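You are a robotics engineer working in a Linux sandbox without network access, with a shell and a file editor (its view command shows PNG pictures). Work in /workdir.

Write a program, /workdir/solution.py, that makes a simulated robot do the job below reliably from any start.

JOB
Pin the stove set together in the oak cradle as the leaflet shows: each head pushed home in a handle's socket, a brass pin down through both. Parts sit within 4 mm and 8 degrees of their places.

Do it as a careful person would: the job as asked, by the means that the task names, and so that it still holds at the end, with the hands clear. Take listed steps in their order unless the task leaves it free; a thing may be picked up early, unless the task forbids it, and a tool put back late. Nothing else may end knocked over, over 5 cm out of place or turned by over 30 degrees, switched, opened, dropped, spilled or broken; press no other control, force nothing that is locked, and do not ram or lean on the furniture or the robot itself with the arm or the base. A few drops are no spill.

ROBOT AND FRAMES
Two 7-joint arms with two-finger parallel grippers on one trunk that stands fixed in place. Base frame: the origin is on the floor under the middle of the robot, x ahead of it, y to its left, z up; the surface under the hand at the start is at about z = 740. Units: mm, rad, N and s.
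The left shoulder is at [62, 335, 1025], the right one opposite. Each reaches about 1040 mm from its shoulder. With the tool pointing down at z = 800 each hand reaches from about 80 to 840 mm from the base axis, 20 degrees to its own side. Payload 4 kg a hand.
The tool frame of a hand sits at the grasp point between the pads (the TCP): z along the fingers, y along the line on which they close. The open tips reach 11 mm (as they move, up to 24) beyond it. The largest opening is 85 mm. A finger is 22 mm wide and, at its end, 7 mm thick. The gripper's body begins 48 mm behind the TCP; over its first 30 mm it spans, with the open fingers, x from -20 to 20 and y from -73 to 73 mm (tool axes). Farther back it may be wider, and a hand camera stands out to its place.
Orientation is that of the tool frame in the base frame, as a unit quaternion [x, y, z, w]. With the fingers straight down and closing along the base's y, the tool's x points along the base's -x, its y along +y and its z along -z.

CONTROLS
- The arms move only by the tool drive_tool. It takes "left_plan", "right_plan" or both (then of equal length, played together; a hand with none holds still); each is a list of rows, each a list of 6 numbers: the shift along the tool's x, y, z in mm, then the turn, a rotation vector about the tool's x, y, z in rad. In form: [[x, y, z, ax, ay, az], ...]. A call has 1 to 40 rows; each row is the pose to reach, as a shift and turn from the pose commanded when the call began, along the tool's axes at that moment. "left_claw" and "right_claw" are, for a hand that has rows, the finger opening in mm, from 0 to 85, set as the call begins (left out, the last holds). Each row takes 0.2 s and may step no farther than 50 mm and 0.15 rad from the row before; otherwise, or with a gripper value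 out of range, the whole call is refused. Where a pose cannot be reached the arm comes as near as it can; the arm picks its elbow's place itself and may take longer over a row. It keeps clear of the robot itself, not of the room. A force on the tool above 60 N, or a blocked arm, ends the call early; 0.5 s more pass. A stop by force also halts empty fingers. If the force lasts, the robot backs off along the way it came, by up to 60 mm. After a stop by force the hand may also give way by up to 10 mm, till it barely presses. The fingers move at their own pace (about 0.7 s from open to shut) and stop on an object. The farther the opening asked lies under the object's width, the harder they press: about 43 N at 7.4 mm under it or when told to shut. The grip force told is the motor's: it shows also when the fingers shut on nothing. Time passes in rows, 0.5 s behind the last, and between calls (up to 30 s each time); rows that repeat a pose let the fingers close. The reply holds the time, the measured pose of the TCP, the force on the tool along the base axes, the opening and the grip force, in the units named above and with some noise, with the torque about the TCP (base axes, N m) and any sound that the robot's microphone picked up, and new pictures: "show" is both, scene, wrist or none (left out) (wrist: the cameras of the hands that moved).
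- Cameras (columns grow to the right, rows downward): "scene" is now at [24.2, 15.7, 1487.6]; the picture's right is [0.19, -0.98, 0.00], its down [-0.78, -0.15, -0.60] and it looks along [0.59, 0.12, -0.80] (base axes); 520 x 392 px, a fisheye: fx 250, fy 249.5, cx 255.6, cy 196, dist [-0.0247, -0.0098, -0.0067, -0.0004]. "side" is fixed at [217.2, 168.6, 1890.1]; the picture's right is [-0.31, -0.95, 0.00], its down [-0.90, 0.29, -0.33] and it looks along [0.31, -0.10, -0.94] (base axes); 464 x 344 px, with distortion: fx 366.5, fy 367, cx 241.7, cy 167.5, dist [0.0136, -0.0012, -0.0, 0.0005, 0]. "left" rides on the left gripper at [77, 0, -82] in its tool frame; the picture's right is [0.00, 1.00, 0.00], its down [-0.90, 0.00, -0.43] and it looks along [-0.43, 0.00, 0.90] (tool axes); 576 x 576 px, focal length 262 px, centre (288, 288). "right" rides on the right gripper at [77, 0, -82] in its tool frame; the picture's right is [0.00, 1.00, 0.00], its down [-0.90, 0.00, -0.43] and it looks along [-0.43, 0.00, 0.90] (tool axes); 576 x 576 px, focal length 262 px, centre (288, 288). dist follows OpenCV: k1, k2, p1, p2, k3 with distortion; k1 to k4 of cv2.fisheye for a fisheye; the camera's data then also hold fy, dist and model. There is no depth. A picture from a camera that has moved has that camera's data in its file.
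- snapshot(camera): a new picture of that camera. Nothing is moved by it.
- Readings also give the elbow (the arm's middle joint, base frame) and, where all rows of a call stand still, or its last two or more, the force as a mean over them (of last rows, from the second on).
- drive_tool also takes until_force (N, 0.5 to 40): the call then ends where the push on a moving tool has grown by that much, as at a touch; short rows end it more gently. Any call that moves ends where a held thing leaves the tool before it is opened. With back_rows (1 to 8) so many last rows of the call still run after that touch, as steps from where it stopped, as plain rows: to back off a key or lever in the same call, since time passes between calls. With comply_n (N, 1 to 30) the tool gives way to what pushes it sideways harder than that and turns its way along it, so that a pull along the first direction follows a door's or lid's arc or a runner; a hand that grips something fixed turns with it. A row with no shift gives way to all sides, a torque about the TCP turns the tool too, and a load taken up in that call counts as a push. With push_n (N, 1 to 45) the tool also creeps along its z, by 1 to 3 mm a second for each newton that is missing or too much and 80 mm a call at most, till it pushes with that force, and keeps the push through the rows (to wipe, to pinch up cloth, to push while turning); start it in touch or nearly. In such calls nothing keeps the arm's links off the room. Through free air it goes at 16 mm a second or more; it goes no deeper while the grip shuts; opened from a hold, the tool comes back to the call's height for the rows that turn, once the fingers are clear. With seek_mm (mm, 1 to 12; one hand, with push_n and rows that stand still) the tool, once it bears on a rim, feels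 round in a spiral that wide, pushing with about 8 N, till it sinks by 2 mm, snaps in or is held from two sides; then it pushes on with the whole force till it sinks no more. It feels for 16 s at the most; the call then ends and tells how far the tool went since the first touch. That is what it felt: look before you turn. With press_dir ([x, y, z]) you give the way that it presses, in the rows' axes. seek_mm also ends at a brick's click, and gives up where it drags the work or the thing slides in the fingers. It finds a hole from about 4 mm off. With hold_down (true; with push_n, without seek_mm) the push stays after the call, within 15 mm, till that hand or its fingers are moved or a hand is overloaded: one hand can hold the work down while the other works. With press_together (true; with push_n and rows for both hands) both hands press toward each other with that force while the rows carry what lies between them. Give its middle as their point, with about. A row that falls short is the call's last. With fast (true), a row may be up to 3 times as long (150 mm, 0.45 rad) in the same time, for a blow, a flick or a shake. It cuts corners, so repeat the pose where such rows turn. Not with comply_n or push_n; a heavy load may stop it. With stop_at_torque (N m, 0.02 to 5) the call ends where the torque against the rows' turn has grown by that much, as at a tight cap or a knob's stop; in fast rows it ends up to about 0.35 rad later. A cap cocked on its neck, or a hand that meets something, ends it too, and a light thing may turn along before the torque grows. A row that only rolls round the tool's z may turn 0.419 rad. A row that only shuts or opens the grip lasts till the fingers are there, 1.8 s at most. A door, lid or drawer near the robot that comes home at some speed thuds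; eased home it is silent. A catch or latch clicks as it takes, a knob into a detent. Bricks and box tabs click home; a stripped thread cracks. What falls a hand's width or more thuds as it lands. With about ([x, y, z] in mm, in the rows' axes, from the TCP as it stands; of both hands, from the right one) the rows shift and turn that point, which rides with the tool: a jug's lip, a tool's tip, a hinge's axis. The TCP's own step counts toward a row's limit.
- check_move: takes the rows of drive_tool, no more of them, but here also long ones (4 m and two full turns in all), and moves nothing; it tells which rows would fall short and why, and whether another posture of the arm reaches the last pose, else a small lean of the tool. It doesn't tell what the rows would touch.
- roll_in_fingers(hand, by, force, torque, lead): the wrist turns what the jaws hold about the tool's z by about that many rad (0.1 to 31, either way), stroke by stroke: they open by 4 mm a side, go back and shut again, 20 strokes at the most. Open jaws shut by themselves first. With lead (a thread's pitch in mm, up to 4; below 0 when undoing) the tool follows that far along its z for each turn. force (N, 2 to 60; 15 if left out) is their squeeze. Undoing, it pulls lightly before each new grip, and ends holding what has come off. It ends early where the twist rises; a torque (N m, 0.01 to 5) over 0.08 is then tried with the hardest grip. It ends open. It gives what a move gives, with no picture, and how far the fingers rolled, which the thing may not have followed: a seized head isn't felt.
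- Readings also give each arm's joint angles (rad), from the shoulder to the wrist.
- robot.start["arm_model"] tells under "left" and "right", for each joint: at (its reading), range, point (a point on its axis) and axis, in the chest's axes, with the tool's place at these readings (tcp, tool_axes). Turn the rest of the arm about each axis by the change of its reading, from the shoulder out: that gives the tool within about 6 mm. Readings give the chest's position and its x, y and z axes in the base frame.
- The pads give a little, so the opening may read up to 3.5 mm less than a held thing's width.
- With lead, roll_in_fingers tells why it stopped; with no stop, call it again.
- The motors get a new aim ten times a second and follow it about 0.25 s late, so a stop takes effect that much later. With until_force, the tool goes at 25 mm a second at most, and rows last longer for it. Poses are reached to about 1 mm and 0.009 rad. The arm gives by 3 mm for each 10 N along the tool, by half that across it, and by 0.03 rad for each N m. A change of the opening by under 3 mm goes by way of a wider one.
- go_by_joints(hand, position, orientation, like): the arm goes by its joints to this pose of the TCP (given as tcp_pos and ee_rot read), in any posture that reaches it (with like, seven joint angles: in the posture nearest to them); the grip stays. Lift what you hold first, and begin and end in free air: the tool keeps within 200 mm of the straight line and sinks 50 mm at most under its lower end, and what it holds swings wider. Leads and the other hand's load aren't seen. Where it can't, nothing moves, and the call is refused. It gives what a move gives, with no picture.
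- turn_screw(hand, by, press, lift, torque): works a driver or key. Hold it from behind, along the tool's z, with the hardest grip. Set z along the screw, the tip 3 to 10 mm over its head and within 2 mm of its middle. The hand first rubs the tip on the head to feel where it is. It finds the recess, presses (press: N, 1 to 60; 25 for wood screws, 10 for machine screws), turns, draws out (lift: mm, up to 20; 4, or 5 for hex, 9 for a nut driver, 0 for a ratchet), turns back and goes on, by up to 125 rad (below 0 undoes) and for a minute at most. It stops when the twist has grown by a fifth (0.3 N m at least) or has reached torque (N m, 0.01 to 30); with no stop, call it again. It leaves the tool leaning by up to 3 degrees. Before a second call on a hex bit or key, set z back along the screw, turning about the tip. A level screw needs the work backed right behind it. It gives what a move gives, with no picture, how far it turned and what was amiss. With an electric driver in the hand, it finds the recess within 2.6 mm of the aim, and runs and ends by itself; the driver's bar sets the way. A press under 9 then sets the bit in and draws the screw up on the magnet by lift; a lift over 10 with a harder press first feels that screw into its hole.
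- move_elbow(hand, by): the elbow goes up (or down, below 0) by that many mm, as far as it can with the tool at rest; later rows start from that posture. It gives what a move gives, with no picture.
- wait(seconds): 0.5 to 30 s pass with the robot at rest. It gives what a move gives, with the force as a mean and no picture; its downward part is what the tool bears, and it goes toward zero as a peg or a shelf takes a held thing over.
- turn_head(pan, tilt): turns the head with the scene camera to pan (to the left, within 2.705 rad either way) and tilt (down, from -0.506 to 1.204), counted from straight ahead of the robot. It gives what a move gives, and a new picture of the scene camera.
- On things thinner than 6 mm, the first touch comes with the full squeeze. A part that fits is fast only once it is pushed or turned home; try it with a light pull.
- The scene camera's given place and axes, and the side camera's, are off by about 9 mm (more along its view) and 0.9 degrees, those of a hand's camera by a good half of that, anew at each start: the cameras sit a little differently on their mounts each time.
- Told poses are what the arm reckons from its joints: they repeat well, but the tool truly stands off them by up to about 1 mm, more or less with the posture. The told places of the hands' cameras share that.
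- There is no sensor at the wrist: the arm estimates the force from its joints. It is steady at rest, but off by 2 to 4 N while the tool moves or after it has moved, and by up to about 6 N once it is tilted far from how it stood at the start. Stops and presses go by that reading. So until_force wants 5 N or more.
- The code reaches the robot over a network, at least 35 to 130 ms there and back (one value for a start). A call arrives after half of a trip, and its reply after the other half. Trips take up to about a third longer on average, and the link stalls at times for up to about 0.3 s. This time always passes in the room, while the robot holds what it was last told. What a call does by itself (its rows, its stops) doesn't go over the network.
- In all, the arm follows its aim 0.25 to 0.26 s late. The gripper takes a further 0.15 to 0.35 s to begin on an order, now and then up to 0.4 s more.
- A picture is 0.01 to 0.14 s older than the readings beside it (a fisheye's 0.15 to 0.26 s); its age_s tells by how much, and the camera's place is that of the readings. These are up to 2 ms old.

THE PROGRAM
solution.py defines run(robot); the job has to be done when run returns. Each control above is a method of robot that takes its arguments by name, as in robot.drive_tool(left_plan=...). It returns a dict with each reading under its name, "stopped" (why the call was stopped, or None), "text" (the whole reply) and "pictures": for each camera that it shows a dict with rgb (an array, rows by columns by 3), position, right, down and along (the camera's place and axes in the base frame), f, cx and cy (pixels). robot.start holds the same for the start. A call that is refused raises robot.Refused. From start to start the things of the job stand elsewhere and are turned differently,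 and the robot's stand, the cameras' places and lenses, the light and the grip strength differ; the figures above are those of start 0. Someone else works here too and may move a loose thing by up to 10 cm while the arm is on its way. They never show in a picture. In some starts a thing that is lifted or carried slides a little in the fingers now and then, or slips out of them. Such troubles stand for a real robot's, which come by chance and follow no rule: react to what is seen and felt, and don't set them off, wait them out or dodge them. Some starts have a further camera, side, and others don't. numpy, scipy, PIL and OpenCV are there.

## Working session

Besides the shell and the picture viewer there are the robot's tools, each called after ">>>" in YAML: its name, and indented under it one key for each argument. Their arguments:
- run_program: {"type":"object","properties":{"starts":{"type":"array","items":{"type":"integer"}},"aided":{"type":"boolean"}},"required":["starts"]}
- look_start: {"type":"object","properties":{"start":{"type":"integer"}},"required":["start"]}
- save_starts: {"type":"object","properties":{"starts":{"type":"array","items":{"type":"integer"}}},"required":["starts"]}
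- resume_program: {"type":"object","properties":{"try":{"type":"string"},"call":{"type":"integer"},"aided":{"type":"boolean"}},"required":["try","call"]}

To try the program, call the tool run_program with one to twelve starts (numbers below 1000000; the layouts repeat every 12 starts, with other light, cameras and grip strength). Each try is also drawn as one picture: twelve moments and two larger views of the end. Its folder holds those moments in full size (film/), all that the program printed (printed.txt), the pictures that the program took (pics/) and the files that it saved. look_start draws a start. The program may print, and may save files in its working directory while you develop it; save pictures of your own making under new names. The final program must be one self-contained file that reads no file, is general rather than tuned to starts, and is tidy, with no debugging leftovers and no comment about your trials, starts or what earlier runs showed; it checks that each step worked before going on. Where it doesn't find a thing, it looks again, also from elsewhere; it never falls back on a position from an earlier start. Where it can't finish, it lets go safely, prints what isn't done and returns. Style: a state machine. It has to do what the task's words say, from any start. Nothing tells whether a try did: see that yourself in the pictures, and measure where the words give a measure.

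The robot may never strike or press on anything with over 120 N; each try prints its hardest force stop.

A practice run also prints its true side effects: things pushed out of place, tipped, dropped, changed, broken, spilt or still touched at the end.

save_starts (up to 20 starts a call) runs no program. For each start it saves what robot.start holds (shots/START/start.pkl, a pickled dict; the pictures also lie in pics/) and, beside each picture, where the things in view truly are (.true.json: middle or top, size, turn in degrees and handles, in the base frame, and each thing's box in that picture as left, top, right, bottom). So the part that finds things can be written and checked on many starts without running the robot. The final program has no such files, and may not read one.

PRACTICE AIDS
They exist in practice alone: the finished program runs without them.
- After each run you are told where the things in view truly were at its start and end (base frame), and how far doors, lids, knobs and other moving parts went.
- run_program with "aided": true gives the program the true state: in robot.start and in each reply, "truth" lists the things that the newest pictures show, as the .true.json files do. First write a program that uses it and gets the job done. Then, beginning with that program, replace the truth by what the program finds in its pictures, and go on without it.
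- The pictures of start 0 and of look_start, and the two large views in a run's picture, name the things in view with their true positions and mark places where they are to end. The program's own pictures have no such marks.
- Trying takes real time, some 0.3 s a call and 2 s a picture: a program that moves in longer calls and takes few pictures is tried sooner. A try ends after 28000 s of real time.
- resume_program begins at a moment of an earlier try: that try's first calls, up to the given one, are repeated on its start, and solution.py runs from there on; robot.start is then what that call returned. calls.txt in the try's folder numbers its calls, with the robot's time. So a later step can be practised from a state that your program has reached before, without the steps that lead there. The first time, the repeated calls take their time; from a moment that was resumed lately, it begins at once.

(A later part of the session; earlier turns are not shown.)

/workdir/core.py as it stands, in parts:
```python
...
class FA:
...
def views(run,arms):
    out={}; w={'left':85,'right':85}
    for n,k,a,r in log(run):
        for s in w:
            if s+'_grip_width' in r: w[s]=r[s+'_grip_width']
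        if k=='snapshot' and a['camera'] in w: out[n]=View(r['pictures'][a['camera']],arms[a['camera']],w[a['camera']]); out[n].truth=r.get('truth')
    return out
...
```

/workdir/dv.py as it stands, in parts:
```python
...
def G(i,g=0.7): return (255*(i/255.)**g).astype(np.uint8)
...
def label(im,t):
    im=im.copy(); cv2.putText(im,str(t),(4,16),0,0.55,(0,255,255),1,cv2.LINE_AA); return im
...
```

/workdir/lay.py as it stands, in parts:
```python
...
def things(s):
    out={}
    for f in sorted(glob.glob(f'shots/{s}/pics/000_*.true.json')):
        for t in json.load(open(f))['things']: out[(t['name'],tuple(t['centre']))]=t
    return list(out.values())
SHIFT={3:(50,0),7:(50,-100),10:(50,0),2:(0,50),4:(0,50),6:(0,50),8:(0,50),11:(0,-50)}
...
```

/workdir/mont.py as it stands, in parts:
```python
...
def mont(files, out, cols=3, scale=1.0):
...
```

```bash
cd /workdir && cat src/30_models.py src/35_arm.py
```

```text
# ---------------------------------------------------------------- the things
# A part's frame sits in its pin hole, x toward the end that is joined, z up.
# The cradle's frame sits on the table under the middle lane's pin, y toward the heads.

LANE_X = {"broom": 104.4, "shovel": 0.0, "poker": -83.1}
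AXIS_HEIGHT = 46.0
MOUTH_X = 20.4
RING_X = -190.0
PLUG_END = 18.2
PIN_POINT = 45.4
PIN_HEIGHT = {"block": 49.7, "socket": 67.6}
UPRIGHT = frame(rotation=turn(EY, -90))
POINT_DOWN = turn(EY, 90)


def make_cradle():
    s = Shape(4.0).box((-113, 147), (-219, 146), (0, 11.9))
    rests = {"broom": (34, 33.7), "shovel": (29.9, 33.8), "poker": (15.8, 40.0)}
    for lane, x in LANE_X.items():
        s.box((x - 20.8, x + 20.8), (-211.5, -176.7), (11.9, 41.8))
        s.rod([(41.8, 11.4), (49.4, 11.4), (56.6, 7.1)], frame((x, -189.7, 0)) @ UPRIGHT, sides=16)
        for ys in ((-18.9, -7.1), (7.1, 18.9)):
            s.box((x - 16.8, x + 16.8), ys, (11.9, 30.5), ends=(False, False))
            post = ((16.8, 11.9), (25.4, 11.9), (25.4, 51.7), (20.6, 51.7), (16.8, 46.5))
            for side in (1, -1):
                s.loft([[(x + side * a, y, z) for a, z in post] for y in ys])
        half, top = rests[lane]
        rest = ((95.2, 11.9), (139.2, 11.9), (139.2, top - 3.7), (131.6, top), (95.2, top))
        s.loft([[(a, y, z) for y, z in rest] for a in (x - half, x + half)])
    for x in (-40.8, 52.1):
        for y in (-149.3, 61.0):
            s.mark(circle((x, y, 12.9), 4.8), EZ)
    return s


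def make_handle():
    s = Shape().rod([(MOUTH_X, 15.6), (-18.3, 15.6), (-28.2, 13.6), (-43, 7.2)], ends=(True, False))
    for xs in ((-107, -43), (-176, -157)):
        s.box(xs, (-5.8, 5.8), (-5.8, 5.8), ends=(False, False))
    s.rod([(-157, 7.8), (-107, 7.8)], sides=12, ends=(False, False))
    s.tube(circle((RING_X, 0, 0), 16.5, 16)[1:], [4.0] * 15, ends=(False, False))
    s.mark(circle((0, 0, MOUTH_X), 13.4, 16)[:, [2, 0, 1]], EX)
    cross_holes(s, 0, circle((0, 0, 0), 2.9), 15.6)
    return s


def make_plug():
    s = Shape().rod([(PLUG_END, 9.4), (15.4, 12), (-21.3, 12), (-28.8, 7.3)])
    cross_holes(s, 0, circle((0, 0, 0), 3.1), 12)
    return s


def make_poker():
    s = make_plug()
    s.loft([[(x, -w, -w), (x, w, -w), (x, w, w), (x, -w, w)]
            for x, w in ((-28.8, 5.5), (-141.6, 5.5), (-170, 1.8))], ends=(False, True))
    hook = [(-133.5, 5, 0), (-133.5, 15.4, 0), (-128.7, 24.5, 0), (-121.2, 30, 0), (-109.6, 32.2, 0)]
    return s.tube(hook, [3.5, 3.6, 3.2, 2.8, 1.3], ends=(False, True))


def make_shovel():
    s = make_plug().box((-67.1, -28.8), (-6.5, 6.5), (-6.5, 6.5), ends=(False, False))
    return s.loft([[(x, -w, -11.7), (x, w, -11.7), (x, w, z), (x, -w, z)]
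                   for x, w, z in ((-67.1, 33.4, 9.7), (-129, 38.8, 2.6), (-166.7, 42.1, -10.5))])


def make_broom():
    s = Shape().rod([(17.2, 11.2), (14.9, 12), (-35, 12), (-50, 14.4, 12), (-67, 20.1, 12),
                     (-86, 26.8, 11), (-125, 37.8, 10.4), (-173, 49, 9.8)])
    rim = 3.1 * np.array([(1, 1, 0), (1, 0, 0), (1, -1, 0), (0, -1, 0),
                          (-1, -1, 0), (-1, 0, 0), (-1, 1, 0), (0, 1, 0)])
    cross_holes(s, 0, rim, 12)
    band = circle((0, 0, 0), 12.3, 16)[:, [2, 0, 1]]
    for x in (13.8, 9.4, -11.2, -15.6, -27.2, -31.6):
        s.mark(band + x * EX, unit(band))
    return s


def make_pin():
    """The pin's frame sits in the middle of its head, x toward the point."""
    return Shape(2.0).rod([(-7.5, 4.6), (-4.4, 6.5), (5.4, 6.5), (6.3, 5.5), (6.35, 2.5),
                           (39.3, 2.5), (PIN_POINT, 0.9)], sides=16)


def make_block():
    return Shape().box((-62, 62), (-13.5, 13.5), (0, 30))


def make_surroundings():
    """The room that the leaflet behind the cradle and the wall beside the table take up."""
    s = Shape(8.0).box((-400, 700), (-700, -600), (0, 700))
    side = ((186, 0), (330, 0), (330, 280), (282, 280))
    return s.loft([[(x, y, z) for x, z in side] for y in (-250, 190)])


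def pad_reach(opening):
    """How far the pads' ends stand beyond the TCP."""
    return np.interp(opening, [0, 12, 24, 40, 60, 85], [21.0, 20.8, 20.2, 18.4, 15.0, 8.7])


def finger_reach(opening):
    """How far beyond the TCP the finger tips touch."""
    return pad_reach(opening) + 3.2


def make_pads(opening):
    s, tip = Shape(2.0, maskable=False), pad_reach(opening)
    for side in (1, -1):
        s.box((-11, 11), sorted((side * opening / 2, side * (opening / 2 + 6.5))), (tip - 37.5, tip))
    return s


@cache
def make_hand(opening):
    """Fingers, gripper, cameras and wrist in the tool's frame."""
    s, tip, inner = Shape(5.0), finger_reach(opening), opening / 2
    for side in (1, -1):
        finger = ((inner, tip), (inner + 7, tip), (inner + 15, tip - 12), (inner + 15, tip - 40), (inner, tip - 40))
        s.loft([[(x, side * y, z) for y, z in finger] for x in (-11, 11)])
    s.loft([[(-20, -y, z), (20, -y, z), (20, y, z), (-20, y, z)]
            for y, z in ((inner + 26, tip - 40), (73, -48), (73, -78))])
    s.rod([(-330, 47), (-78, 47)], UPRIGHT, sides=12)
    return s.box((60, 97), (-17, 17), (-104, -64)).box((30, 88), (-50, 50), (-180, -130))


@dataclass(eq=False)
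class Kind:
    """What is known about one sort of thing."""
    name: str
    shape: Shape
    colour: str
    height: float = 0.0       # of its frame when it lies on the table
    pitch: float = 0.0        # degrees that its x then points downward
    width: float = 0.0        # between the fingers
    grips: tuple = ()         # places along x where the fingers take it
    depth: float = 0.0        # how far under its axis they reach
    rolls: tuple = (0,)       # how far about its axis the hand may stand
    camera_side: float = 180  # 180 puts the camera toward its x, 0 away from it

    def lying(self, x, y, yaw, level):
        return frame((x, y, level + self.height), turn(EZ, yaw) @ turn(EY, self.pitch))


CRADLE = Kind("cradle", make_cradle(), "oak")
BLOCK = Kind("pin block", make_block(), "oak")
HANDLE = Kind("handle", make_handle(), "iron", 17.0, -3.4, 11.6, (-80, -92, -64), 8.5, camera_side=0)
BROOM = Kind("broom", make_broom(), "straw", 12.3, 0.0, 26.0, (-33, -26), 10.8,
             (0, 5, -5, 10, -10, 15, -15, 20, -20))
SHOVEL = Kind("shovel", make_shovel(), "iron", 12.2, 0.0, 13.0, (-48,), 9.0)
POKER = Kind("poker", make_poker(), "iron", 13.3, -3.4, 11.0, (-42, -62), 6.5)
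PIN = Kind("pin", make_pin(), "brass", 6.5, 7.0, 12.5, (0,), 5.3)
HEADS = {"broom": BROOM, "shovel": SHOVEL, "poker": POKER}


# ---------------------------------------------------------------- the arms

TOOL_DOWN = np.diag([-1.0, 1.0, -1.0])
CAMERA_IN_TOOL = frame((77, 0, -82), turn(EY, -25.55) @ turn(EZ, 90))


def tool_rotation(yaw, lean=0.0, toward=0.0):
    """Fingers down and turned by yaw, then leaning their tips toward a compass direction."""
    return turn(turn(EZ, toward) @ EY, -lean) @ turn(EZ, yaw) @ TOOL_DOWN


class Kinematics:
    """The arm as shoulder, elbow and wrist, with the elbow kept high."""

    def __init__(self, model, chest):
        points, axes = np.array(model["point"], float), unit(model["axis"])
        tcp, tool = np.array(model["tcp"], float), np.array(model["tool_axes"], float).T
        for j, angle in enumerate(model["at"]):
            back = Rotation.from_rotvec(-axes[j] * angle).as_matrix()
            points[j + 1:] = (points[j + 1:] - points[j]) @ back.T + points[j]
            axes[j + 1:] = axes[j + 1:] @ back.T
            tcp, tool = back @ (tcp - points[j]) + points[j], back @ tool
        self.signs = np.sign(axes.sum(axis=1))
        self.tool = tool
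        self.shoulder = np.r_[points[0, :2], points[1, 2]] + chest
        self.lengths = np.diff([points[1, 2], points[3, 2], points[5, 2], tcp[2]])
        self.limits = np.array(model["range"], float)
        self.inward = -np.sign(self.shoulder[1])

    def wrist(self, pose):
        return pose[:3, 3] - self.lengths[2] * pose[:3, 2]

    def slack(self, pose):
        """How many mm the arm could still stretch at this pose."""
        return self.lengths[:2].sum() - np.linalg.norm(self.wrist(pose) - self.shoulder)

    def forward(self, joints):
        """The tool's pose and the elbow's place."""
        rotation, places = np.eye(3), [self.shoulder]
        for j, angle in enumerate(np.degrees(joints) * self.signs):
            rotation = rotation @ turn(EY if j % 2 else EZ, angle)
            if j % 2:
                places.append(places[-1] + self.lengths[j // 2] * rotation[:, 2])
        return frame(places[3], rotation @ self.tool), places[1]

    def posture(self, pose, swivels=(0, 12, -8, 25, 40)):
        """Joint angles that reach the pose with some room to spare, or None."""
        upper, fore = self.lengths[:2]
        line = self.wrist(pose) - self.shoulder
        span = np.linalg.norm(line)
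        if not abs(upper - fore) + 100 < span < upper + fore - 6:
            return None
        ahead = line / span
        along = (upper ** 2 - fore ** 2 + span ** 2) / (2 * span)
        up = unit(EZ - ahead[2] * ahead)
        for swivel in np.radians(swivels):
            side = np.cos(swivel) * up + np.sin(swivel) * self.inward * np.cross(up, ahead)
            elbow = along * ahead + np.sqrt(upper ** 2 - along ** 2) * side
            rotation, angles = np.eye(3), []
            for limb in (elbow / upper, (line - elbow) / fore, pose[:3, 2]):
                local = limb @ rotation
                a, b = np.arctan2(local[1], local[0]), np.arccos(np.clip(local[2], -1, 1))
                ca, sa, cb, sb = np.cos(a), np.sin(a), np.cos(b), np.sin(b)
                rotation = rotation @ [[ca * cb, -sa, ca * sb], [sa * cb, ca, sa * sb], [-sb, 0, cb]]
                angles += [a, b]
            rest = rotation.T @ pose[:3, :3] @ self.tool.T
            joints = np.r_[angles, np.arctan2(rest[1, 0], rest[0, 0])] * self.signs
            room = np.minimum(joints - self.limits[:, 0], self.limits[:, 1] - joints)
            if room.min() > 0.08 and joints[5] > 0.3 and abs(joints[4]) < 1.7:
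                return joints
        return None


def between(a, b, share, extra_turn=0.0):
    """A pose on the way from a to b: a straight line, a turn about the vertical and a tilt."""
    change = b[:3, :3] @ a[:3, :3].T
    quat = Rotation.from_matrix(change).as_quat()
    yaw = wrap(np.degrees(2 * np.arctan2(quat[2], quat[3])))
    tilt = Rotation.from_matrix(turn(EZ, -yaw) @ change).as_rotvec()
    rotation = turn(EZ, (yaw + extra_turn) * share) @ Rotation.from_rotvec(tilt * share).as_matrix()
    return frame(a[:3, 3] + share * (b[:3, 3] - a[:3, 3]), rotation @ a[:3, :3])


def way(a, b, step, angle_step, extra_turn=0.0):
    """Poses from a to b that start and end gently, at most so many mm and degrees apart."""
    piece = gap(a, between(a, b, 0.05, extra_turn))
    needed = 20 * max(piece[0] / step, piece[1] / angle_step)
    count = int(np.ceil(needed)) + (2 if needed > 2 else 0) or 1
    steps = np.minimum(np.minimum(np.arange(count), np.arange(count)[::-1]) + 1.0, 3)
    if needed <= 2:
        steps[:] = 1
    return [between(a, b, share, extra_turn) for share in np.cumsum(steps) / steps.sum()]


class Arm:
    """One arm with its hand: moves in the base frame and keeps the latest readings."""

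    def __init__(self, robot, side):
        self.robot, self.side = robot, side
        self.reading = robot.start
        self.kinematics = Kinematics(robot.start["arm_model"][side], robot.start["chest position"])
        self.aim = self.pose
        self.mount = CAMERA_IN_TOOL.copy()

    def read(self, name):
        return np.array(self.reading[f"{self.side}_{name}"], float)

    @property
    def pose(self):
        return frame(self.read("tcp_pos"), Rotation.from_quat(self.read("ee_rot")).as_matrix())

    @property
    def opening(self):
        return float(self.read("grip_width"))

    @property
    def force(self):
        steady = f"{self.side}_mean force" in self.reading
        return self.read("mean force" if steady else "ft_force")

    def rows(self, poses):
        back = inverse(self.aim)
        return [untwist(back @ pose).round(5).tolist() for pose in poses]

    def follow(self, poses, opening=None, **options):
        """Run through the poses; returns why the hand stopped short, or None."""
        while poses:
            turned = np.cumsum([gap(a, b)[1] for a, b in zip([self.aim] + poses, poses[:40])])
            count = int(np.sum(turned < 175))
            batch, poses = poses[:count], poses[count:]
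            call = {f"{self.side}_plan": self.rows(batch), **options}
            if opening is not None:
                call[f"{self.side}_claw"], opening = float(opening), None
            self.reading = self.robot.drive_tool(**call)
            distance, angle = gap(self.pose, batch[-1])
            if self.reading["stopped"] or distance > 12 or angle > 5:
                self.aim = self.pose
                return self.reading["stopped"] or "fell short"
            self.aim = batch[-1]
        return None

    def move(self, pose, step=40.0, angle_step=7.5, rest=1, **options):
        return self.follow(way(self.aim, pose, step, angle_step) + [pose] * rest, **options)

    def grip(self, opening):
        return self.follow([self.aim] * 3, opening)

    def swing(self, pose, joints):
        """Go by the joints; returns why the hand stopped short, or None."""
        self.reading = self.robot.go_by_joints(
            hand=self.side, position=pose[:3, 3].tolist(), like=np.asarray(joints).tolist(),
            orientation=Rotation.from_matrix(pose[:3, :3]).as_quat().tolist())
        self.aim = self.pose if self.reading["stopped"] else pose
        return self.reading["stopped"]
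```

```bash
cd /workdir && cat src/40_view.py src/45_find.py
```

```text
# ---------------------------------------------------------------- pictures and model fits

class View:
    """A hand camera's picture. Its camera follows later corrections of the arm's mount."""

    def __init__(self, picture, arm, opening):
        axes = Rotation.from_matrix(np.c_[picture["right"], picture["down"], picture["along"]])
        self.tool = frame(picture["position"], axes.as_matrix()) @ inverse(CAMERA_IN_TOOL)
        self.arm, self.opening = arm, opening
        self.focal, self.centre = picture["f"], np.array([picture["cx"], picture["cy"]]) - 0.5
        self.image = cv2.GaussianBlur(np.float32(picture["rgb"]), (0, 0), 0.6)
        self.free = self._beside_fingers()

    @property
    def camera(self):
        return self.tool @ self.arm.mount

    @cached_property
    def tints(self):
        red, green, blue = np.moveaxis(np.log(self.image + 4), 2, 0)
        return np.dstack([red - green, blue - green, green])

    def _beside_fingers(self):
        tip = pad_reach(self.opening)
        corners = [(11, self.opening / 2, tip), (11, -self.opening / 2, tip), (0, 0, -48)]
        a, b, palm = self.project(apply(self.tool, corners))
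        s, top = abs(a[0] - b[0]) / 2, (a[1] + b[1]) / 2
        outline = np.array([(s - 3, top - 4), (s + 19, top - 4), (s + 39, top + 8), (1.2 * s + 54, top + 54),
                            (1.35 * s + 104, top + 63), (320, 505 - 0.6 * s), (320, 600), (-5, 600), (-5, 488),
                            (min(1.4 * s, 0.8 * s + 18) - 3, 488), (min(1.25 * s, s + 2) - 3, 420),
                            (0.82 * s - 1, top + 45)])
        middle = np.interp(outline[:, 1], [top, 500], [(a[0] + b[0]) / 2, palm[0]])
        free = np.pad(np.ones(np.subtract(self.image.shape[:2], 8), np.uint8), 4)
        for side in (1, -1):
            cv2.fillPoly(free, [np.int32(np.c_[middle + side * outline[:, 0], outline[:, 1]])], 0)
        return free

    def project(self, points):
        """Pixels of base-frame points; those behind the camera land outside the picture."""
        local = apply(inverse(self.camera), points)
        pixels = self.focal * local[..., :2] / np.maximum(local[..., 2:], 1) + self.centre
        return np.where(local[..., 2:] > 1, pixels, -100.0)

    def shows(self, pixels):
        u, v = np.moveaxis(np.clip(pixels.round(), 0, len(self.free) - 1).astype(int), -1, 0)
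        return self.free[v, u] > 0

    def sample(self, image, pixels):
        return cv2.remap(image, np.float32(pixels), None, cv2.INTER_CUBIC, borderMode=cv2.BORDER_REPLICATE)

    def edge_offsets(self, pixels, normals, reach):
        """For each pixel, how far along its normal the likeliest edge lies, and how clear that edge is."""
        steps = np.arange(-reach - 1, reach + 1.01, 0.5)
        line = pixels[:, None] + normals[:, None] * steps[:, None]
        tangents = (normals[:, ::-1] * (1, -1))[:, None]
        profile = sum(self.sample(self.image, line + aside * tangents) for aside in (-1.2, 0, 1.2)) / 3
        slope = np.linalg.norm(profile[:, 2:] - profile[:, :-2], axis=2)
        contrast = (slope / (np.linalg.norm(profile[:, 1:-1], axis=2) + 40))[:, 1:-1]
        contrast *= (slope[:, 1:-1] >= slope[:, :-2]) & (slope[:, 1:-1] > slope[:, 2:])
        steps = steps[2:-2]
        best = (np.minimum(contrast, 0.12) * np.exp(-(steps / reach) ** 2)).argmax(axis=1)
        rows = np.arange(len(best))
        before, at, after = (slope[rows, best + k] for k in range(3))
        clear = np.clip((contrast[rows, best] - 0.015) / 0.05, 0, 1)
        offsets = steps[best] + 0.25 * (before - after) / np.minimum(before - 2 * at + after, -1e-6)
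        return np.where(clear > 0, offsets, 0), clear


class Body:
    """A shape at a pose. Its leeway (mm and degrees, in its own axes) is how far off that pose may be."""

    def __init__(self, shape, pose, leeway=(0, 0, 0, 0, 0, 0)):
        self.shape, self.pose = shape, pose
        self.leeway = np.r_[leeway[:3], np.radians(leeway[3:])]
        self.seen = 0          # edge points that the pictures should show
        self.support = 0.0     # the share of them that they do show

    def outline(self, view, others=()):
        """The visible edge points in the camera's frame, their pixels and the edges' normals there."""
        eye = view.camera[:3, 3]
        edges = self.shape.edges[self.shape.visible_edges(apply(inverse(self.pose), eye))]
        points = apply(self.pose, edges[:, :3])
        pixels = view.project(points)
        keep = view.shows(pixels) if self.shape.maskable else np.ones(len(pixels), bool)
        for other in others:
            back = inverse(other.pose)
            keep[keep] = ~other.shape.hides(apply(back, eye), apply(back, points[keep]), 0.3)
        edges, pixels = edges[keep], pixels[keep]
        tangents = unit(view.project(apply(self.pose, edges[:, :3] + 0.5 * edges[:, 3:6])) - pixels)
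        return edges[:, :3], pixels, tangents[:, ::-1] * (1, -1)


MOUNT_LEEWAY = np.array([4, 4, 5, 0.01, 0.01, 0.01])


def fit(sightings, reaches=(6, 4, 3, 2, 1.5), mounts=(), covers=()):
    """Move bodies, and the given arms' camera mounts, until their edges lie on those in the pictures.

    sightings: (body, view) pairs. covers: bodies that stay where they are and may hide the others.
    """
    bodies = list(dict.fromkeys(body for body, _ in sightings))
    column = {thing: 6 * k for k, thing in enumerate(bodies + list(mounts))}
    starts = [body.pose for body in bodies] + [CAMERA_IN_TOOL] * len(mounts)
    stiffness = 1 / np.maximum(np.concatenate([b.leeway for b in bodies] + [MOUNT_LEEWAY] * len(mounts)), 1e-5) ** 2
    for reach in reaches:
        slopes, offsets, weights, owners = [], [], [], []
        for body, view in sightings:
            others = [b for b, v in sightings if v is view and b is not body and b.shape.maskable] + list(covers)
            points, pixels, normals = body.outline(view, others)
            if not len(points):
                continue
            to_camera = inverse(view.camera) @ body.pose
            local = apply(to_camera, points)
            pull = np.c_[normals, -(normals * local[:, :2]).sum(1) / local[:, 2]] * view.focal / local[:, 2:]
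            own = pull @ to_camera[:3, :3]
            rows = np.zeros((len(points), len(stiffness)))
            rows[:, column[body]:column[body] + 6] = np.c_[own, np.cross(points, own)]
            if view.arm in column:
                rows[:, column[view.arm]:column[view.arm] + 6] = -np.c_[pull, np.cross(local, pull)]
            offset, clear = view.edge_offsets(pixels, normals, reach)
            slopes.append(rows), offsets.append(offset), weights.append(clear)
            owners += [column[body]] * len(points)
        if not owners:
            for body in bodies:
                body.seen, body.support = 0, 0.0
            return
        slopes, offsets, weights = map(np.concatenate, (slopes, offsets, weights))
        now = [body.pose for body in bodies] + [arm.mount for arm in mounts]
        back = np.concatenate([untwist(inverse(pose) @ start) for pose, start in zip(now, starts)])
        step = np.zeros(len(stiffness))
        for softness in reach * np.array([1, 0.6, 0.4, 0.3, 0.25, 0.25, 0.25]):
            trust = 0.5 * weights / (1 + ((offsets - slopes @ step) / softness) ** 2)
            step = np.linalg.solve(slopes.T @ (slopes * trust[:, None]) + np.diag(stiffness),
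                                   slopes.T @ (trust * offsets) + stiffness * back)
        for body in bodies:
            body.pose = body.pose @ twist(step[column[body]:])
        for arm in mounts:
            arm.mount = arm.mount @ twist(step[column[arm]:])
    matched = (np.abs(offsets - slopes @ step) < 1.0) & (weights > 0.1)
    for body in bodies:
        mine = np.equal(owners, column[body])
        body.seen, body.support = int(mine.sum()), matched[mine].sum() / max(mine.sum(), 1)


# ---------------------------------------------------------------- finding things by colour and outline

WORK_AREA = ((230, -660), (1120, 720))


def table_colour(views):
    """The table's red and blue tint and its brightness, as logarithms."""
    tints = np.vstack([view.tints[view.free > 0][::7] for view in views])
    red, blue, light = tints.T
    return np.median(tints[(red + blue < -0.1) & (red < 0.1) & (light > 4.2)], axis=0)


def material_share(view, material):
    """From 0 to 1, how well each pixel's colour, counted from the table's, fits the material."""
    red, blue, light = np.moveaxis(view.tints - view.arm.table_colour, 2, 0)

    def over(value, limit, softness=0.06):
        return np.clip((value - limit) / softness + 0.5, 0, 1)

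    def within(value, low, high, softness=0.06):
        return over(value, low, softness) * over(high, value, softness)

    if material == "table":
        return within(red, -0.08, 0.06) * within(blue, -0.08, 0.07) * over(light, -0.6, 0.3)
    if material == "iron":
        dark = over(-light, 0.5, 0.3) * over(blue, -0.14) * over(0.22, red)
        return np.maximum(dark, over(blue, 0.08) * over(red, 0.03))
    if material == "straw":
        return within(red, 0.07, 0.26) * within(blue, -0.32, 0.03) * over(light, -1.0, 0.3)
    yellow = over(0.17, blue + 2 * red, 0.15)
    return yellow * over(-0.3, blue, 0.1) if material == "brass" else (1 - yellow) * over(red, 0.26)


class TopView:
    """What the pictures show of one material on a level plane, drawn as seen from straight above."""

    def __init__(self, views, colour, level, cell, area=WORK_AREA):
        self.cell, self.corner = cell, np.array(area[0], float)
        x, y = np.meshgrid(*(np.arange(a, b, cell) for a, b in zip(*area)))
        points = np.dstack([x, y, np.full(x.shape, level)])
        total, weight = np.zeros((2,) + x.shape)
        for view in views:
            pixels = view.project(points)
            steepness = unit(view.camera[:3, 3] - points)[..., 2].clip(0) ** 6 * view.shows(pixels)
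            total += steepness * view.sample(np.float32(material_share(view, colour)), pixels)
            weight += steepness
        self.map = np.float32(total / (weight + 1e-4))

    def draw(self, image, shape, pose, corner, value):
        for piece in shape.pieces:
            cells = (apply(pose, piece)[:, :2] - corner) / self.cell
            cv2.fillConvexPoly(image, cv2.convexHull(np.int32(cells * 16)), value, cv2.LINE_AA, 4)

    def erase(self, body):
        cover = np.zeros(self.map.shape, np.uint8)
        self.draw(cover, body.shape, body.pose, self.corner, 255)
        self.map[cv2.dilate(cover, np.ones((3, 3))) > 0] = 0

    def best_match(self, shape, rotations):
        """The best (score, x, y, rotation) for the shape's outline: filled inside, empty around it."""
        best, around = (-1, 0, 0, None), int(10 / self.cell)
        for rotation in rotations:
            flat = shape.points @ rotation[:2].T
            corner = flat.min(axis=0) - (around + 2) * self.cell
            inside = np.zeros(np.int32(np.ptp(flat, axis=0)[::-1] / self.cell) + 2 * around + 5, np.uint8)
            self.draw(inside, shape, frame(rotation=rotation), corner, 255)
            rim = np.float32(cv2.dilate(inside, np.ones((2 * around - 1,) * 2)) > 127) * (inside == 0)
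            kernel = np.float32(inside / inside.sum() - rim / rim.sum())
            _, score, _, cell = cv2.minMaxLoc(cv2.matchTemplate(self.map, kernel, cv2.TM_CCORR))
            if score > best[0]:
                best = (score, *(self.corner + np.multiply(cell, self.cell) - corner), rotation)
        return best
```

```bash
cd /workdir && cat core.py dv.py lay.py dev_tail.py; cat t12.py; cat e4.py
```

```text
"""dev: loads the sources and gives helpers"""
import glob
from dv import *
for _f in sorted(glob.glob('/workdir/src/*.py')): exec(compile(open(_f).read(),_f,'exec'))
class FA:
    def __init__(s,side,six=None):
        s.side=side; s.mount=CAMERA_IN_TOOL@(twist(np.array(six)) if six is not None else np.eye(4))
def arms0():
    x=np.load('cal0.npy'); return {'left':FA('left',x[:6]),'right':FA('right',x[7:13])}
def views(run,arms):
    out={}; w={'left':85,'right':85}
    for n,k,a,r in log(run):
        for s in w:
            if s+'_grip_width' in r: w[s]=r[s+'_grip_width']
        if k=='snapshot' and a['camera'] in w: out[n]=View(r['pictures'][a['camera']],arms[a['camera']],w[a['camera']]); out[n].truth=r.get('truth')
    return out
def draw(view,bodies,box=None,size=460,pad=15,mask=False,covers=(),tag=None):
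    px=[b.outline(view,[o for o in list(bodies)+list(covers) if o is not b and o.shape.maskable])[1] for b in bodies]; uv=np.concatenate(px) if px else np.zeros((0,2))
    if box is None and len(uv):
        c=(uv.min(0)+uv.max(0))/2; h=min((uv.max(0)-uv.min(0)).max()/2+pad,287); c=np.clip(c,h,575-h); box=(*(c-h).astype(int),*(c+h).astype(int))
    if box is None: box=(0,0,576,576)
    im=view.image[...,::-1].clip(0,255).copy()
    if mask: im[view.free==0]=im[view.free==0]*0.7+(0,0,60)
    z=size/max(box[2]-box[0],box[3]-box[1])
    im=cv2.resize(G(im[box[1]:box[3],box[0]:box[2]]),None,fx=z,fy=z,interpolation=cv2.INTER_CUBIC)
    for p in ((uv-box[:2]+0.5)*z-0.5): cv2.circle(im,tuple(np.round(p*16).astype(int).tolist()),14,(255,80,0),-1,cv2.LINE_AA,4)
    return label(im,tag) if tag is not None else im
def show(T):
    e=Rotation.from_matrix(T[:3,:3]).as_euler('ZYX',degrees=True); return 'p%s ypr%s'%(T[:3,3].round(1).tolist(),e.round(1).tolist())
def truth_bodies(s):
    from lay import things
    out=[]
    for t in things(s):
        n=t['name']; x,y,z=t['centre']; yaw=t['yaw']; d=np.array([np.cos(np.radians(yaw)),np.sin(np.radians(yaw))])
        if 'handle' in n: k=HANDLE; p=np.array([x,y])-95*d; yaw+=180
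        elif 'broom' in n: k=BROOM; p=np.array([x,y])+75*d
        elif 'shovel' in n: k=SHOVEL; p=np.array([x,y])+74*d
        elif 'poker' in n: k=POKER; p=np.array([x,y])+76*d-12.5*np.array([-d[1],d[0]])
        elif 'pin' in n: b=Body(PIN.shape,frame((x,y,789.7),POINT_DOWN)); b.kind=PIN; out.append(b); continue
        else: continue
        b=Body(k.shape,k.lying(*p,yaw,740)); b.kind=k; out.append(b)
    return out
def silhouette(v,b,pieces=None):
    m=np.zeros((576,576),np.uint8)
    for p in (pieces or b.shape.pieces): cv2.fillConvexPoly(m,cv2.convexHull(np.int32(v.project(apply(b.pose,p)).clip(-2000,2000))),1)
    return m
import pickle, cv2, numpy as np
from mont import mont
def G(i,g=0.7): return (255*(i/255.)**g).astype(np.uint8)
def load(run): return pickle.load(open(f'runs/{run}/shots.pkl','rb'))
def bgr(s): return np.ascontiguousarray(s[2]['pictures'][s[1]]['rgb'][...,::-1])
def label(im,t):
    im=im.copy(); cv2.putText(im,str(t),(4,16),0,0.55,(0,255,255),1,cv2.LINE_AA); return im
def log(run): return pickle.load(open(f'runs/{run}/log.pkl','rb'))
def snaps(run): return {n:(a['camera'],r['pictures'][a['camera']],r) for n,k,a,r in log(run) if k=='snapshot'}
def sheet(run,ns,out='v/a.png',cols=3,scale=0.8):
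    s=snaps(run); mont([label(G(np.ascontiguousarray(s[n][1]['rgb'][...,::-1])),n) for n in ns],out,cols,scale)
import json,glob,numpy as np
def things(s):
    out={}
    for f in sorted(glob.glob(f'shots/{s}/pics/000_*.true.json')):
        for t in json.load(open(f))['things']: out[(t['name'],tuple(t['centre']))]=t
    return list(out.values())
SHIFT={3:(50,0),7:(50,-100),10:(50,0),2:(0,50),4:(0,50),6:(0,50),8:(0,50),11:(0,-50)}
if __name__=='__main__':
  for s in range(12):
    row=[]
    for n in ('broom','shovel','poker'):
        for t in things(s):
            if n in t['name']:
                y=np.radians(t['yaw']); g=np.array(t['centre'][:2])+np.array([np.cos(y),np.sin(y)])*(42 if n=='broom' else 27)
                d=g-(60,330); D=np.hypot(*d); l=next(l for l in range(70) if np.hypot(D-309.5*np.sin(np.radians(l)),770+309.5*np.cos(np.radians(l))-1025)<=722)
                rel=(t['yaw']-np.degrees(np.arctan2(d[1],d[0]))+180)%360-180
                row.append('%s(%d,%d) rel%4d lean%2d'%(n[:2],*t['centre'][:2],rel,l))
    print(s,' | '.join(row),[t['centre'][:2] for t in things(s) if 'leaf' in t['name']])


# ---- development logging
import pickle as _pk
class Logged:
    def __init__(s,r):
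        s._r=r; s.start=r.start; s.log=[]; s.n=0
        if 'arm_model' not in s.start: print('no arm model in start', list(s.start)[:30])
    def __getattr__(s,k):
        f=getattr(s._r,k)
        if k=='Refused' or not callable(f): return f
        def call(**a):
            s.n+=1; r=f(**a); s.log.append((s.n,k,a,r)); return r
        return call
from core import *
from lay import SHIFT
ims=[]
for s in (3,7,8):
    A={'left':FA('left'),'right':FA('right')}; V=list(views(f'009_start{s}',A).values()); print(V[0].focal,V[2].focal,V[2].centre)
    dx,dy=SHIFT.get(s,(0,0)); c=Body(CRADLE.shape,frame((638.1+dx,88.9+dy,740)),(1,1,0.3,0.02,0.02,.3))
    fit([(c,v) for v in V[2:]],(10,8,6,4,3,2,1.5,1.5),mounts=list(A.values()))
    print(s,show(c.pose),round(c.support,2),[(untwist(inverse(CAMERA_IN_TOOL)@a.mount)*[1,1,1,1e3,1e3,1e3]).round(1).tolist() for a in A.values()])
    for i in (3,4,8): ims.append(draw(V[i],[c,Body(make_pads(85),V[i].tool)],size=460,box=(0,0,576,576),tag=s))
mont(ims,'v/a.png',3)
def viewpoint(arm, target, distance, yaw):
    toward = heading(target - arm.kinematics.shoulder)
    for lean in range(0, 50, 5):
        rotation = tool_rotation(yaw, lean, toward)
        pose = frame(target - rotation @ (distance * unit((-0.12, 0, 1)) + CAMERA_IN_TOOL[:3, 3]), rotation)
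        if arm.kinematics.slack(pose)>15 and arm.kinematics.posture(pose) is not None: return pose
def exp(robot):
    L,R=Arm(robot,'left'),Arm(robot,'right')
    def go(a,t,d,yaw,shot=True):
        jgo(a,viewpoint(a,np.array(t,float),d,yaw)); 
        if shot: snap(a)
    go(L,(660,470,740),420,90,0); go(R,(620,-340,740),420,90); snap(L)
    go(L,(650,200,740),420,90)
    c=[t for t in robot.log[-1][3]['truth']]
    C=np.array([660,60,760.])
    for yaw in (90,180,270): go(L,C,260,yaw)
    jgo(L,frame((400,400,1000),tool_rotation(90)))
    go(R,(630,-60,740),420,90)
    for yaw in (90,180,270): go(R,C,260,yaw)
    print(robot.log[-2][3]['time_s'])
```

```bash
cd /workdir && cat exp_common.py e1.py e2.py e3.py; cat t10.py; ls runs runs/009_start0 | head -50
```

```text
def st(a,tag):
    r=a.reading; e=untwist(inverse(a.aim)@a.pose)
    print('#%d %-10s %s p%s err %s %.1fdeg F%s w%.1f g%.0f j%s el%s %s'%(a.robot.n,tag,a.side[0],a.pose[:3,3].round(1).tolist(),(a.pose[:3,3]-a.aim[:3,3]).round(1).tolist(),np.degrees(np.linalg.norm(e[3:])),a.force.round(1).tolist(),a.opening,a.read('grasp_force'),a.read('joint angles').round(1).tolist(),a.read('elbow').round().astype(int).tolist(),(r['stopped'] or '')[:90]),[l[:150] for l in r['text'].split('head pan')[-1].split('\n')[1:] if not l.startswith('stopped')] or '')
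def jgo(a,pose):
    q=a.kinematics.posture(pose)
    if q is None: print('NO POSTURE',a.kinematics.slack(pose)); raise SystemExit
    a.swing(pose,q)
def snap(a): return a.robot.snapshot(camera=a.side)
def grasp(x,depth,pitch=0,roll=0,flip=1,width=12):
    """tool pose in the part's frame"""
    R=turn(EX,roll)@turn(EY,-pitch)@turn(EZ,180 if flip>0 else 0)@TOOL_DOWN
    return frame(np.array([x,0,0])-R[:,2]*(finger_reach(width)-depth),R)
def truth(r,name): return [(t['centre'],t['yaw'],t['tilt']) for t in r.get('truth',[]) if name in t['name']]
def run(robot):
    robot=Logged(robot)
    if 'arm_model' not in robot.start or 'left_tcp_pos' not in robot.start:
        s0=_pk.load(open('/workdir/shots/0/start.pkl','rb')); robot.start={**robot.wait(seconds=0.5),'arm_model':s0['arm_model']}
    try: exp(robot)
    finally: _pk.dump(robot.log,open('log.pkl','wb'))
def look(a): return View(snap(a)['pictures'][a.side],a,a.opening)
def show(T):
    e=Rotation.from_matrix(T[:3,:3]).as_euler('ZYX',degrees=True); return 'p%s ypr%s'%(T[:3,3].round(1).tolist(),e.round(1).tolist())
def arms_cal(robot):
    L,R=Arm(robot,'left'),Arm(robot,'right')
    L.mount=CAMERA_IN_TOOL@twist(np.array([-3.59,0.25,1.51,3.36e-3,-1.90e-3,4.47e-3])); R.mount=CAMERA_IN_TOOL@twist(np.array([3.15,-1.35,2.08,5.63e-3,3.30e-3,-1.29e-3]))
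    return L,R
def inhand(a,s,g,lee=(3,1,3,2,5,1)):
    v=look(a); b=Body(s,v.tool@inverse(g),lee); fit([(b,v)]); g2=inverse(b.pose)@v.tool
    print('   inhand',show(g@inverse(g2)),b.seen,round(b.support,2),'base',show(b.pose)); return g2
def run(robot):
    robot=Logged(robot)
    try: exp(robot)
    finally: _pk.dump(robot.log,open('log.pkl','wb'))
def exp(robot):
    L,R=Arm(robot,'left'),Arm(robot,'right'); C=frame((638.1,88.9,740))
    jgo(L,frame((450,380,950),tool_rotation(90))); st(L,'park')
    # finger tips against the table
    jgo(R,frame((420,-150,800),tool_rotation(180))); R.grip(12); st(R,'above')
    R.move(shifted(R.aim,(0,0,-28))); st(R,'near')
    R.move(shifted(R.aim,(0,0,-20)),step=1.5,until_force=6); st(R,'touch'); R.follow([R.aim]*3); st(R,'still'); R.move(shifted(R.aim,(0,0,30))); st(R,'up')
    R.move(shifted(R.aim,(0,0,80)))
    H=[(604,-382,-5),(677,-272,-6),(696,-196,2)]
    for (x,y,yaw),lane,pitch,roll in zip(H,('broom','shovel','poker'),(5,10,0),(12,0,0)):
        P=frame((x,y,751),turn(EZ,yaw+180)@turn(EY,-3.3))@frame((95,0,0))
        g=grasp(-80,7,pitch,0,-1); T=P@g
        jgo(R,shifted(T,(0,0,90))); R.grip(36); st(R,'hover'); snap(R)
        R.move(shifted(T,(0,0,0)),step=15); st(R,'down'); snap(R)
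        R.grip(0); st(R,'shut'); snap(R)
        R.move(shifted(T,(0,0,90)),step=20); R.grip(0); st(R,'lift'); snap(R)
        seat=C@frame((LANE_X[lane],0,46),turn(EZ,90)@turn(EX,-roll)); D=seat@g
        R.move(shifted(D,(0,0,45)),step=30); st(R,'over %.0f'%R.kinematics.slack(R.aim)); snap(R)
        R.move(shifted(D,(0,0,15)),step=10); st(R,'lower'); snap(R)
        R.move(shifted(D,(0,0,-4)),step=2,until_force=7); st(R,'seat %.1f'%D[2,3]); snap(R)
        R.grip(30); st(R,'open'); snap(R)
        R.move(shifted(R.aim,(-30,0,70))); st(R,'away'); print(truth(snap(R),'handle'))
def exp(robot):
    L,R=arms_cal(robot); C=frame((638.1,88.9,740))
    jgo(R,frame((450,-250,950),tool_rotation(180)))
    for lane,mk,(x,y,z,yaw,pt),gx,roll,w,depth in (('broom',make_broom,(806,462,752.3,-86.9,0),-33,10,24,4.5),('shovel',make_shovel,(634.4,303.5,752.2,-85.8,0),-48,0,13,6),('poker',make_poker,(444.7,303.6,753.4,-72,-3.5),-43,0,11,5)):
        P=frame((x,y,z),turn(EZ,yaw)@turn(EY,pt)); s=mk()
        g=grasp(gx,depth,0,roll,1,w); T=P@g
        jgo(L,shifted(T,(0,0,80))); L.grip(w+12)
        L.move(T,step=15); st(L,'down'); inhand(L,s,g,(3,3,3,2,5,1))
        L.grip(0); st(L,'shut'); inhand(L,s,g)
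        L.move(shifted(T,(0,0,15)),step=5); inhand(L,s,g)
        L.move(shifted(T,(0,0,80)),step=20); st(L,'lift'); g2=inhand(L,s,g)
        seat=C@frame((LANE_X[lane],0,46),turn(EZ,-90)); 
        D=seat@frame(rotation=turn(EY,1.2))@g2
        L.move(shifted(D,(0,43,30)),step=30); g2=inhand(L,s,g2)
        D=seat@frame(rotation=turn(EY,1.2))@g2
        L.move(shifted(D,(0,43,0.3)),step=10,rest=3); st(L,'lower'); inhand(L,s,g2)
        L.move(shifted(D,(0,-6,0.3)),step=3,until_force=12); st(L,'home %s'%D[:3,3].round(1)); inhand(L,s,g2)
        L.follow([L.aim]*4,push_n=15,press_dir=(L.aim[:3,:3].T@-EY).tolist()); st(L,'press'); L.aim=L.pose
        L.grip(w+12); st(L,'open'); snap(L)
        L.move(shifted(L.aim,(0,0,50))); print(truth(snap(L),lane),truth(snap(L),'handle'))
    jgo(L,frame((450,380,950),tool_rotation(90))); st(L,'park')
def exp(robot):
    L,R=arms_cal(robot); C=frame((638.1,88.9,740)); s=make_pin(); h=make_handle()
    DOWN=turn(EY,90)
    jgo(L,frame((600,290,900),tool_rotation(90,15,-90)))
    for lane,(x,y),lean,pyaw,off in (('broom',(511.8,-226.2),22,-90,(0,0)),('shovel',(512.1,-269.5),12,-90,(1.5,0)),('poker',(512.9,-314.7),0,-45,(0,2.5))):
        Rt=tool_rotation(0,lean,0); depth=4.5*np.cos(np.radians(lean))
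        g=inverse(frame((0,0,0),DOWN))@frame(-Rt[:,2]*(24-depth),Rt)
        P=frame((x,y,790),turn(EZ,pyaw)@DOWN); T=P@g
        jgo(R,shifted(T,(0,0,60))); R.grip(30); st(R,'hover')
        v=look(R); b=Body(s,P,(1,3,3,0,1,1)); 
        R.move(T,step=15); st(R,'down'); snap(R)
        R.grip(0); st(R,'shut'); snap(R)
        R.move(shifted(T,(0,0,75)),step=12); st(R,'lift'); g2=inhand(R,s,g,(2,0.7,2,0,4,1))
        seat=C@frame((LANE_X[lane],-0.5,69),DOWN); D=seat@g
        R.move(shifted(D,(0,0,60)),step=30); st(R,'over %.0f'%R.kinematics.slack(R.aim)); 
        R.move(shifted(D,(*off,42)),step=8,rest=3); st(R,'near'); g2=inhand(R,s,g2,(2,0.7,2,0,4,1)); snap(L)
        R.move(shifted(D,(*off,-3)),step=2,until_force=8); st(R,'in %s'%D[:3,3].round(1)); snap(R); snap(L)
        if R.pose[2,3]>D[2,3]+4:
            R.follow([R.aim]*3,push_n=12,seek_mm=4,press_dir=(R.aim[:3,:3].T@-EZ).tolist()); st(R,'seek'); print(R.reading['text'][:400]); R.aim=R.pose; snap(R); snap(L)
        R.grip(28); st(R,'open'); snap(R)
        R.move(shifted(R.aim,(0,0,50))); print(truth(snap(R),'pin')); snap(L)
    jgo(R,frame((450,-250,950),tool_rotation(90)))
from core import *
import time
pal=np.array([(60,140,60),(200,200,200),(30,110,220),(140,230,230),(255,0,255)],float); MS=('table','iron','oak','straw','brass')
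ims=[]
for s in (0,3,7,8):
    A={'left':FA('left'),'right':FA('right')}; V=list(views(f'009_start{s}',A).values())
    for a in A.values(): a.table_colour=table_colour([v for v in V if v.arm is a])
    for i in (0,2,6):
        ims.append(np.uint8((np.stack([material_share(V[i],m) for m in MS],-1)@pal).clip(0,255)*V[i].free[...,None]))
    T=[TopView([V[i] for i in (0,1,2,6)],c,752,2.5).map for c in MS]
    ims.append(np.uint8((np.stack(T,-1)@pal).clip(0,255)).transpose(1,0,2)[::-1,::-1].copy())
mont(ims,'v/a.png',4,0.6)
for s in range(12):
    A={'left':FA('left'),'right':FA('right')}; V=list(views(f'009_start{s}',A).values())
    for a in A.values(): a.table_colour=table_colour([v for v in V if v.arm is a])
    t=time.time(); T=TopView([V[i] for i in (0,1,2,6)],'oak',752,3)
    sc,x,y,R=T.best_match(CRADLE.shape,[turn(EZ,a) for a in range(-30,31,2)])
    c=Body(CRADLE.shape,frame((x,y,740),R),(10,10,2,0.2,0.2,3)); p0=c.pose
    fit([(c,V[i]) for i in (2,6)],(8,6,4,3,2))
    fit([(c,v) for v in V[2:]]+[(Body(make_pads(v.opening),v.tool,(.1,.2,.5,0,0,0)),v) for v in V[2:]],(10,8,6,4,3,2,1.5,1.5),mounts=list(A.values()))
    print(s,round(sc,2),(p0[:2,3]-c.pose[:2,3]).round(1),show(c.pose),round(c.support,2),[(untwist(inverse(CAMERA_IN_TOOL)@a.mount)*[1,1,1,1e3,1e3,1e3]).round(1).tolist() for a in A.values()],'%.1fs'%(time.time()-t))
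runs:
002_start0
003_start0
004_start0
005_start0
006_start0
007_start0
008_start0
009_start0
009_start1
009_start10
009_start11
009_start2
009_start3
009_start4
009_start5
009_start6
009_start7
009_start8
009_start9

runs/009_start0:
calls.txt
film
film.png
log.pkl
pics
printed.txt
solution.py
```

View /workdir/start0/pics/000_side.png

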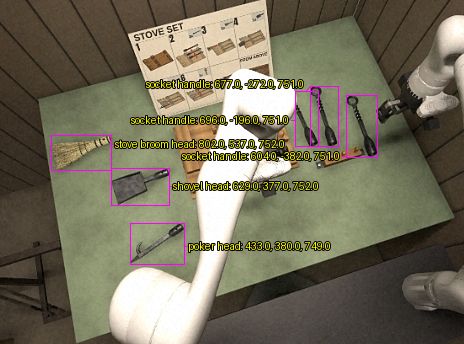

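```bash
cd /workdir && python3 - <<'E'
from lay import *
for s in range(12):
    dx,dy=SHIFT.get(s,(0,0)); 
    print(s,'C(%d,%d)'%(638+dx,89+dy),' '.join('%s(%d,%d,%d)'%(t['name'].split()[-1 if 'handle' in t['name'] else -2 if 'head' in t['name'] else 0][:3],*t['centre'][:2],t['yaw']) for t in things(s) if any(k in t['name'] for k in ('handle','head'))))
print([ (t['name'],t['centre'],t.get('size')) for t in things(0)])
E
python3 - <<'E'
import sys; sys.path.insert(0,'/workdir')
import os; os.chdir('/workdir')
from core import *
ims=[]
for s in (0,3,7,8):
    A={'left':FA('left'),'right':FA('right')}; V=list(views(f'009_start{s}',A).values())
    for i in (0,1,2,6): ims.append(label(G(V[i].image[...,::-1].clip(0,255),0.85),f'{s}/{i}'))
mont(ims,'v/a.png',4,0.62)
E
```

```text
0 C(638,89) han(696,-196,2) pok(433,380,-72) han(677,-272,-6) sho(629,377,-86) han(604,-382,-5) bro(802,537,-87)
1 C(638,89) han(674,-198,-3) pok(522,345,-86) han(663,-262,0) sho(626,387,-93) han(777,-344,-10) bro(881,406,137)
2 C(638,139) han(656,-124,5) pok(471,400,-106) han(742,-235,1) sho(644,421,-69) han(648,-346,-1) bro(803,520,-87)
3 C(688,89) han(698,-159,2) pok(673,318,-120) han(752,-240,5) sho(446,220,55) han(717,-364,5) bro(856,516,-10)
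4 C(638,139) han(604,-116,-8) pok(481,338,-81) han(674,-219,2) sho(368,223,87) han(586,-336,4) bro(754,537,-12)
5 C(638,89) han(700,-186,6) pok(506,417,-81) han(678,-266,4) sho(389,444,-94) han(784,-361,-17) bro(752,362,93)
6 C(638,139) han(698,-115,-8) pok(454,379,-92) han(674,-206,-1) sho(625,476,-90) han(599,-319,-5) bro(825,481,-18)
7 C(688,-11) han(693,-260,6) pok(678,232,-59) han(704,-347,-10) sho(440,123,8) han(752,-477,-16) bro(931,372,37)
8 C(638,139) han(698,-107,1) pok(410,448,-114) han(772,-182,4) sho(631,465,-92) han(743,-278,10) bro(859,493,153)
9 C(638,89) han(672,-175,-1) pok(494,437,-77) han(724,-258,-10) sho(673,272,-7) han(694,-365,9) bro(883,424,-67)
10 C(688,89) han(624,-162,4) pok(536,326,-68) han(732,-281,-1) sho(709,450,-99) han(714,-390,-3) bro(920,502,35)
11 C(638,39) han(661,-205,-2) pok(516,356,-91) han(748,-307,-3) sho(657,378,-90) han(761,-428,13) bro(793,387,105)
[('socket handle', [696.0, -196.0, 751.0], [231.0, 39.0, 31.0]), ('poker head', [433.0, 380.0, 749.0], [190.0, 49.0, 24.0]), ('brass pin', [512.0, -226.0, 770.0], [13.0, 13.0, 53.0]), ('socket handle', [677.0, -272.0, 751.0], [231.0, 39.0, 31.0]), ('shovel head', [629.0, 377.0, 752.0], [185.0, 84.0, 24.0]), ('brass pin', [512.0, -269.0, 771.0], [13.0, 13.0, 53.0]), ('socket handle', [604.0, -382.0, 751.0], [231.0, 39.0, 31.0]), ('stove broom head', [802.0, 537.0, 752.0], [188.0, 102.0, 24.0]), ('brass pin', [513.0, -314.0, 771.0], [13.0, 13.0, 53.0])]
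```

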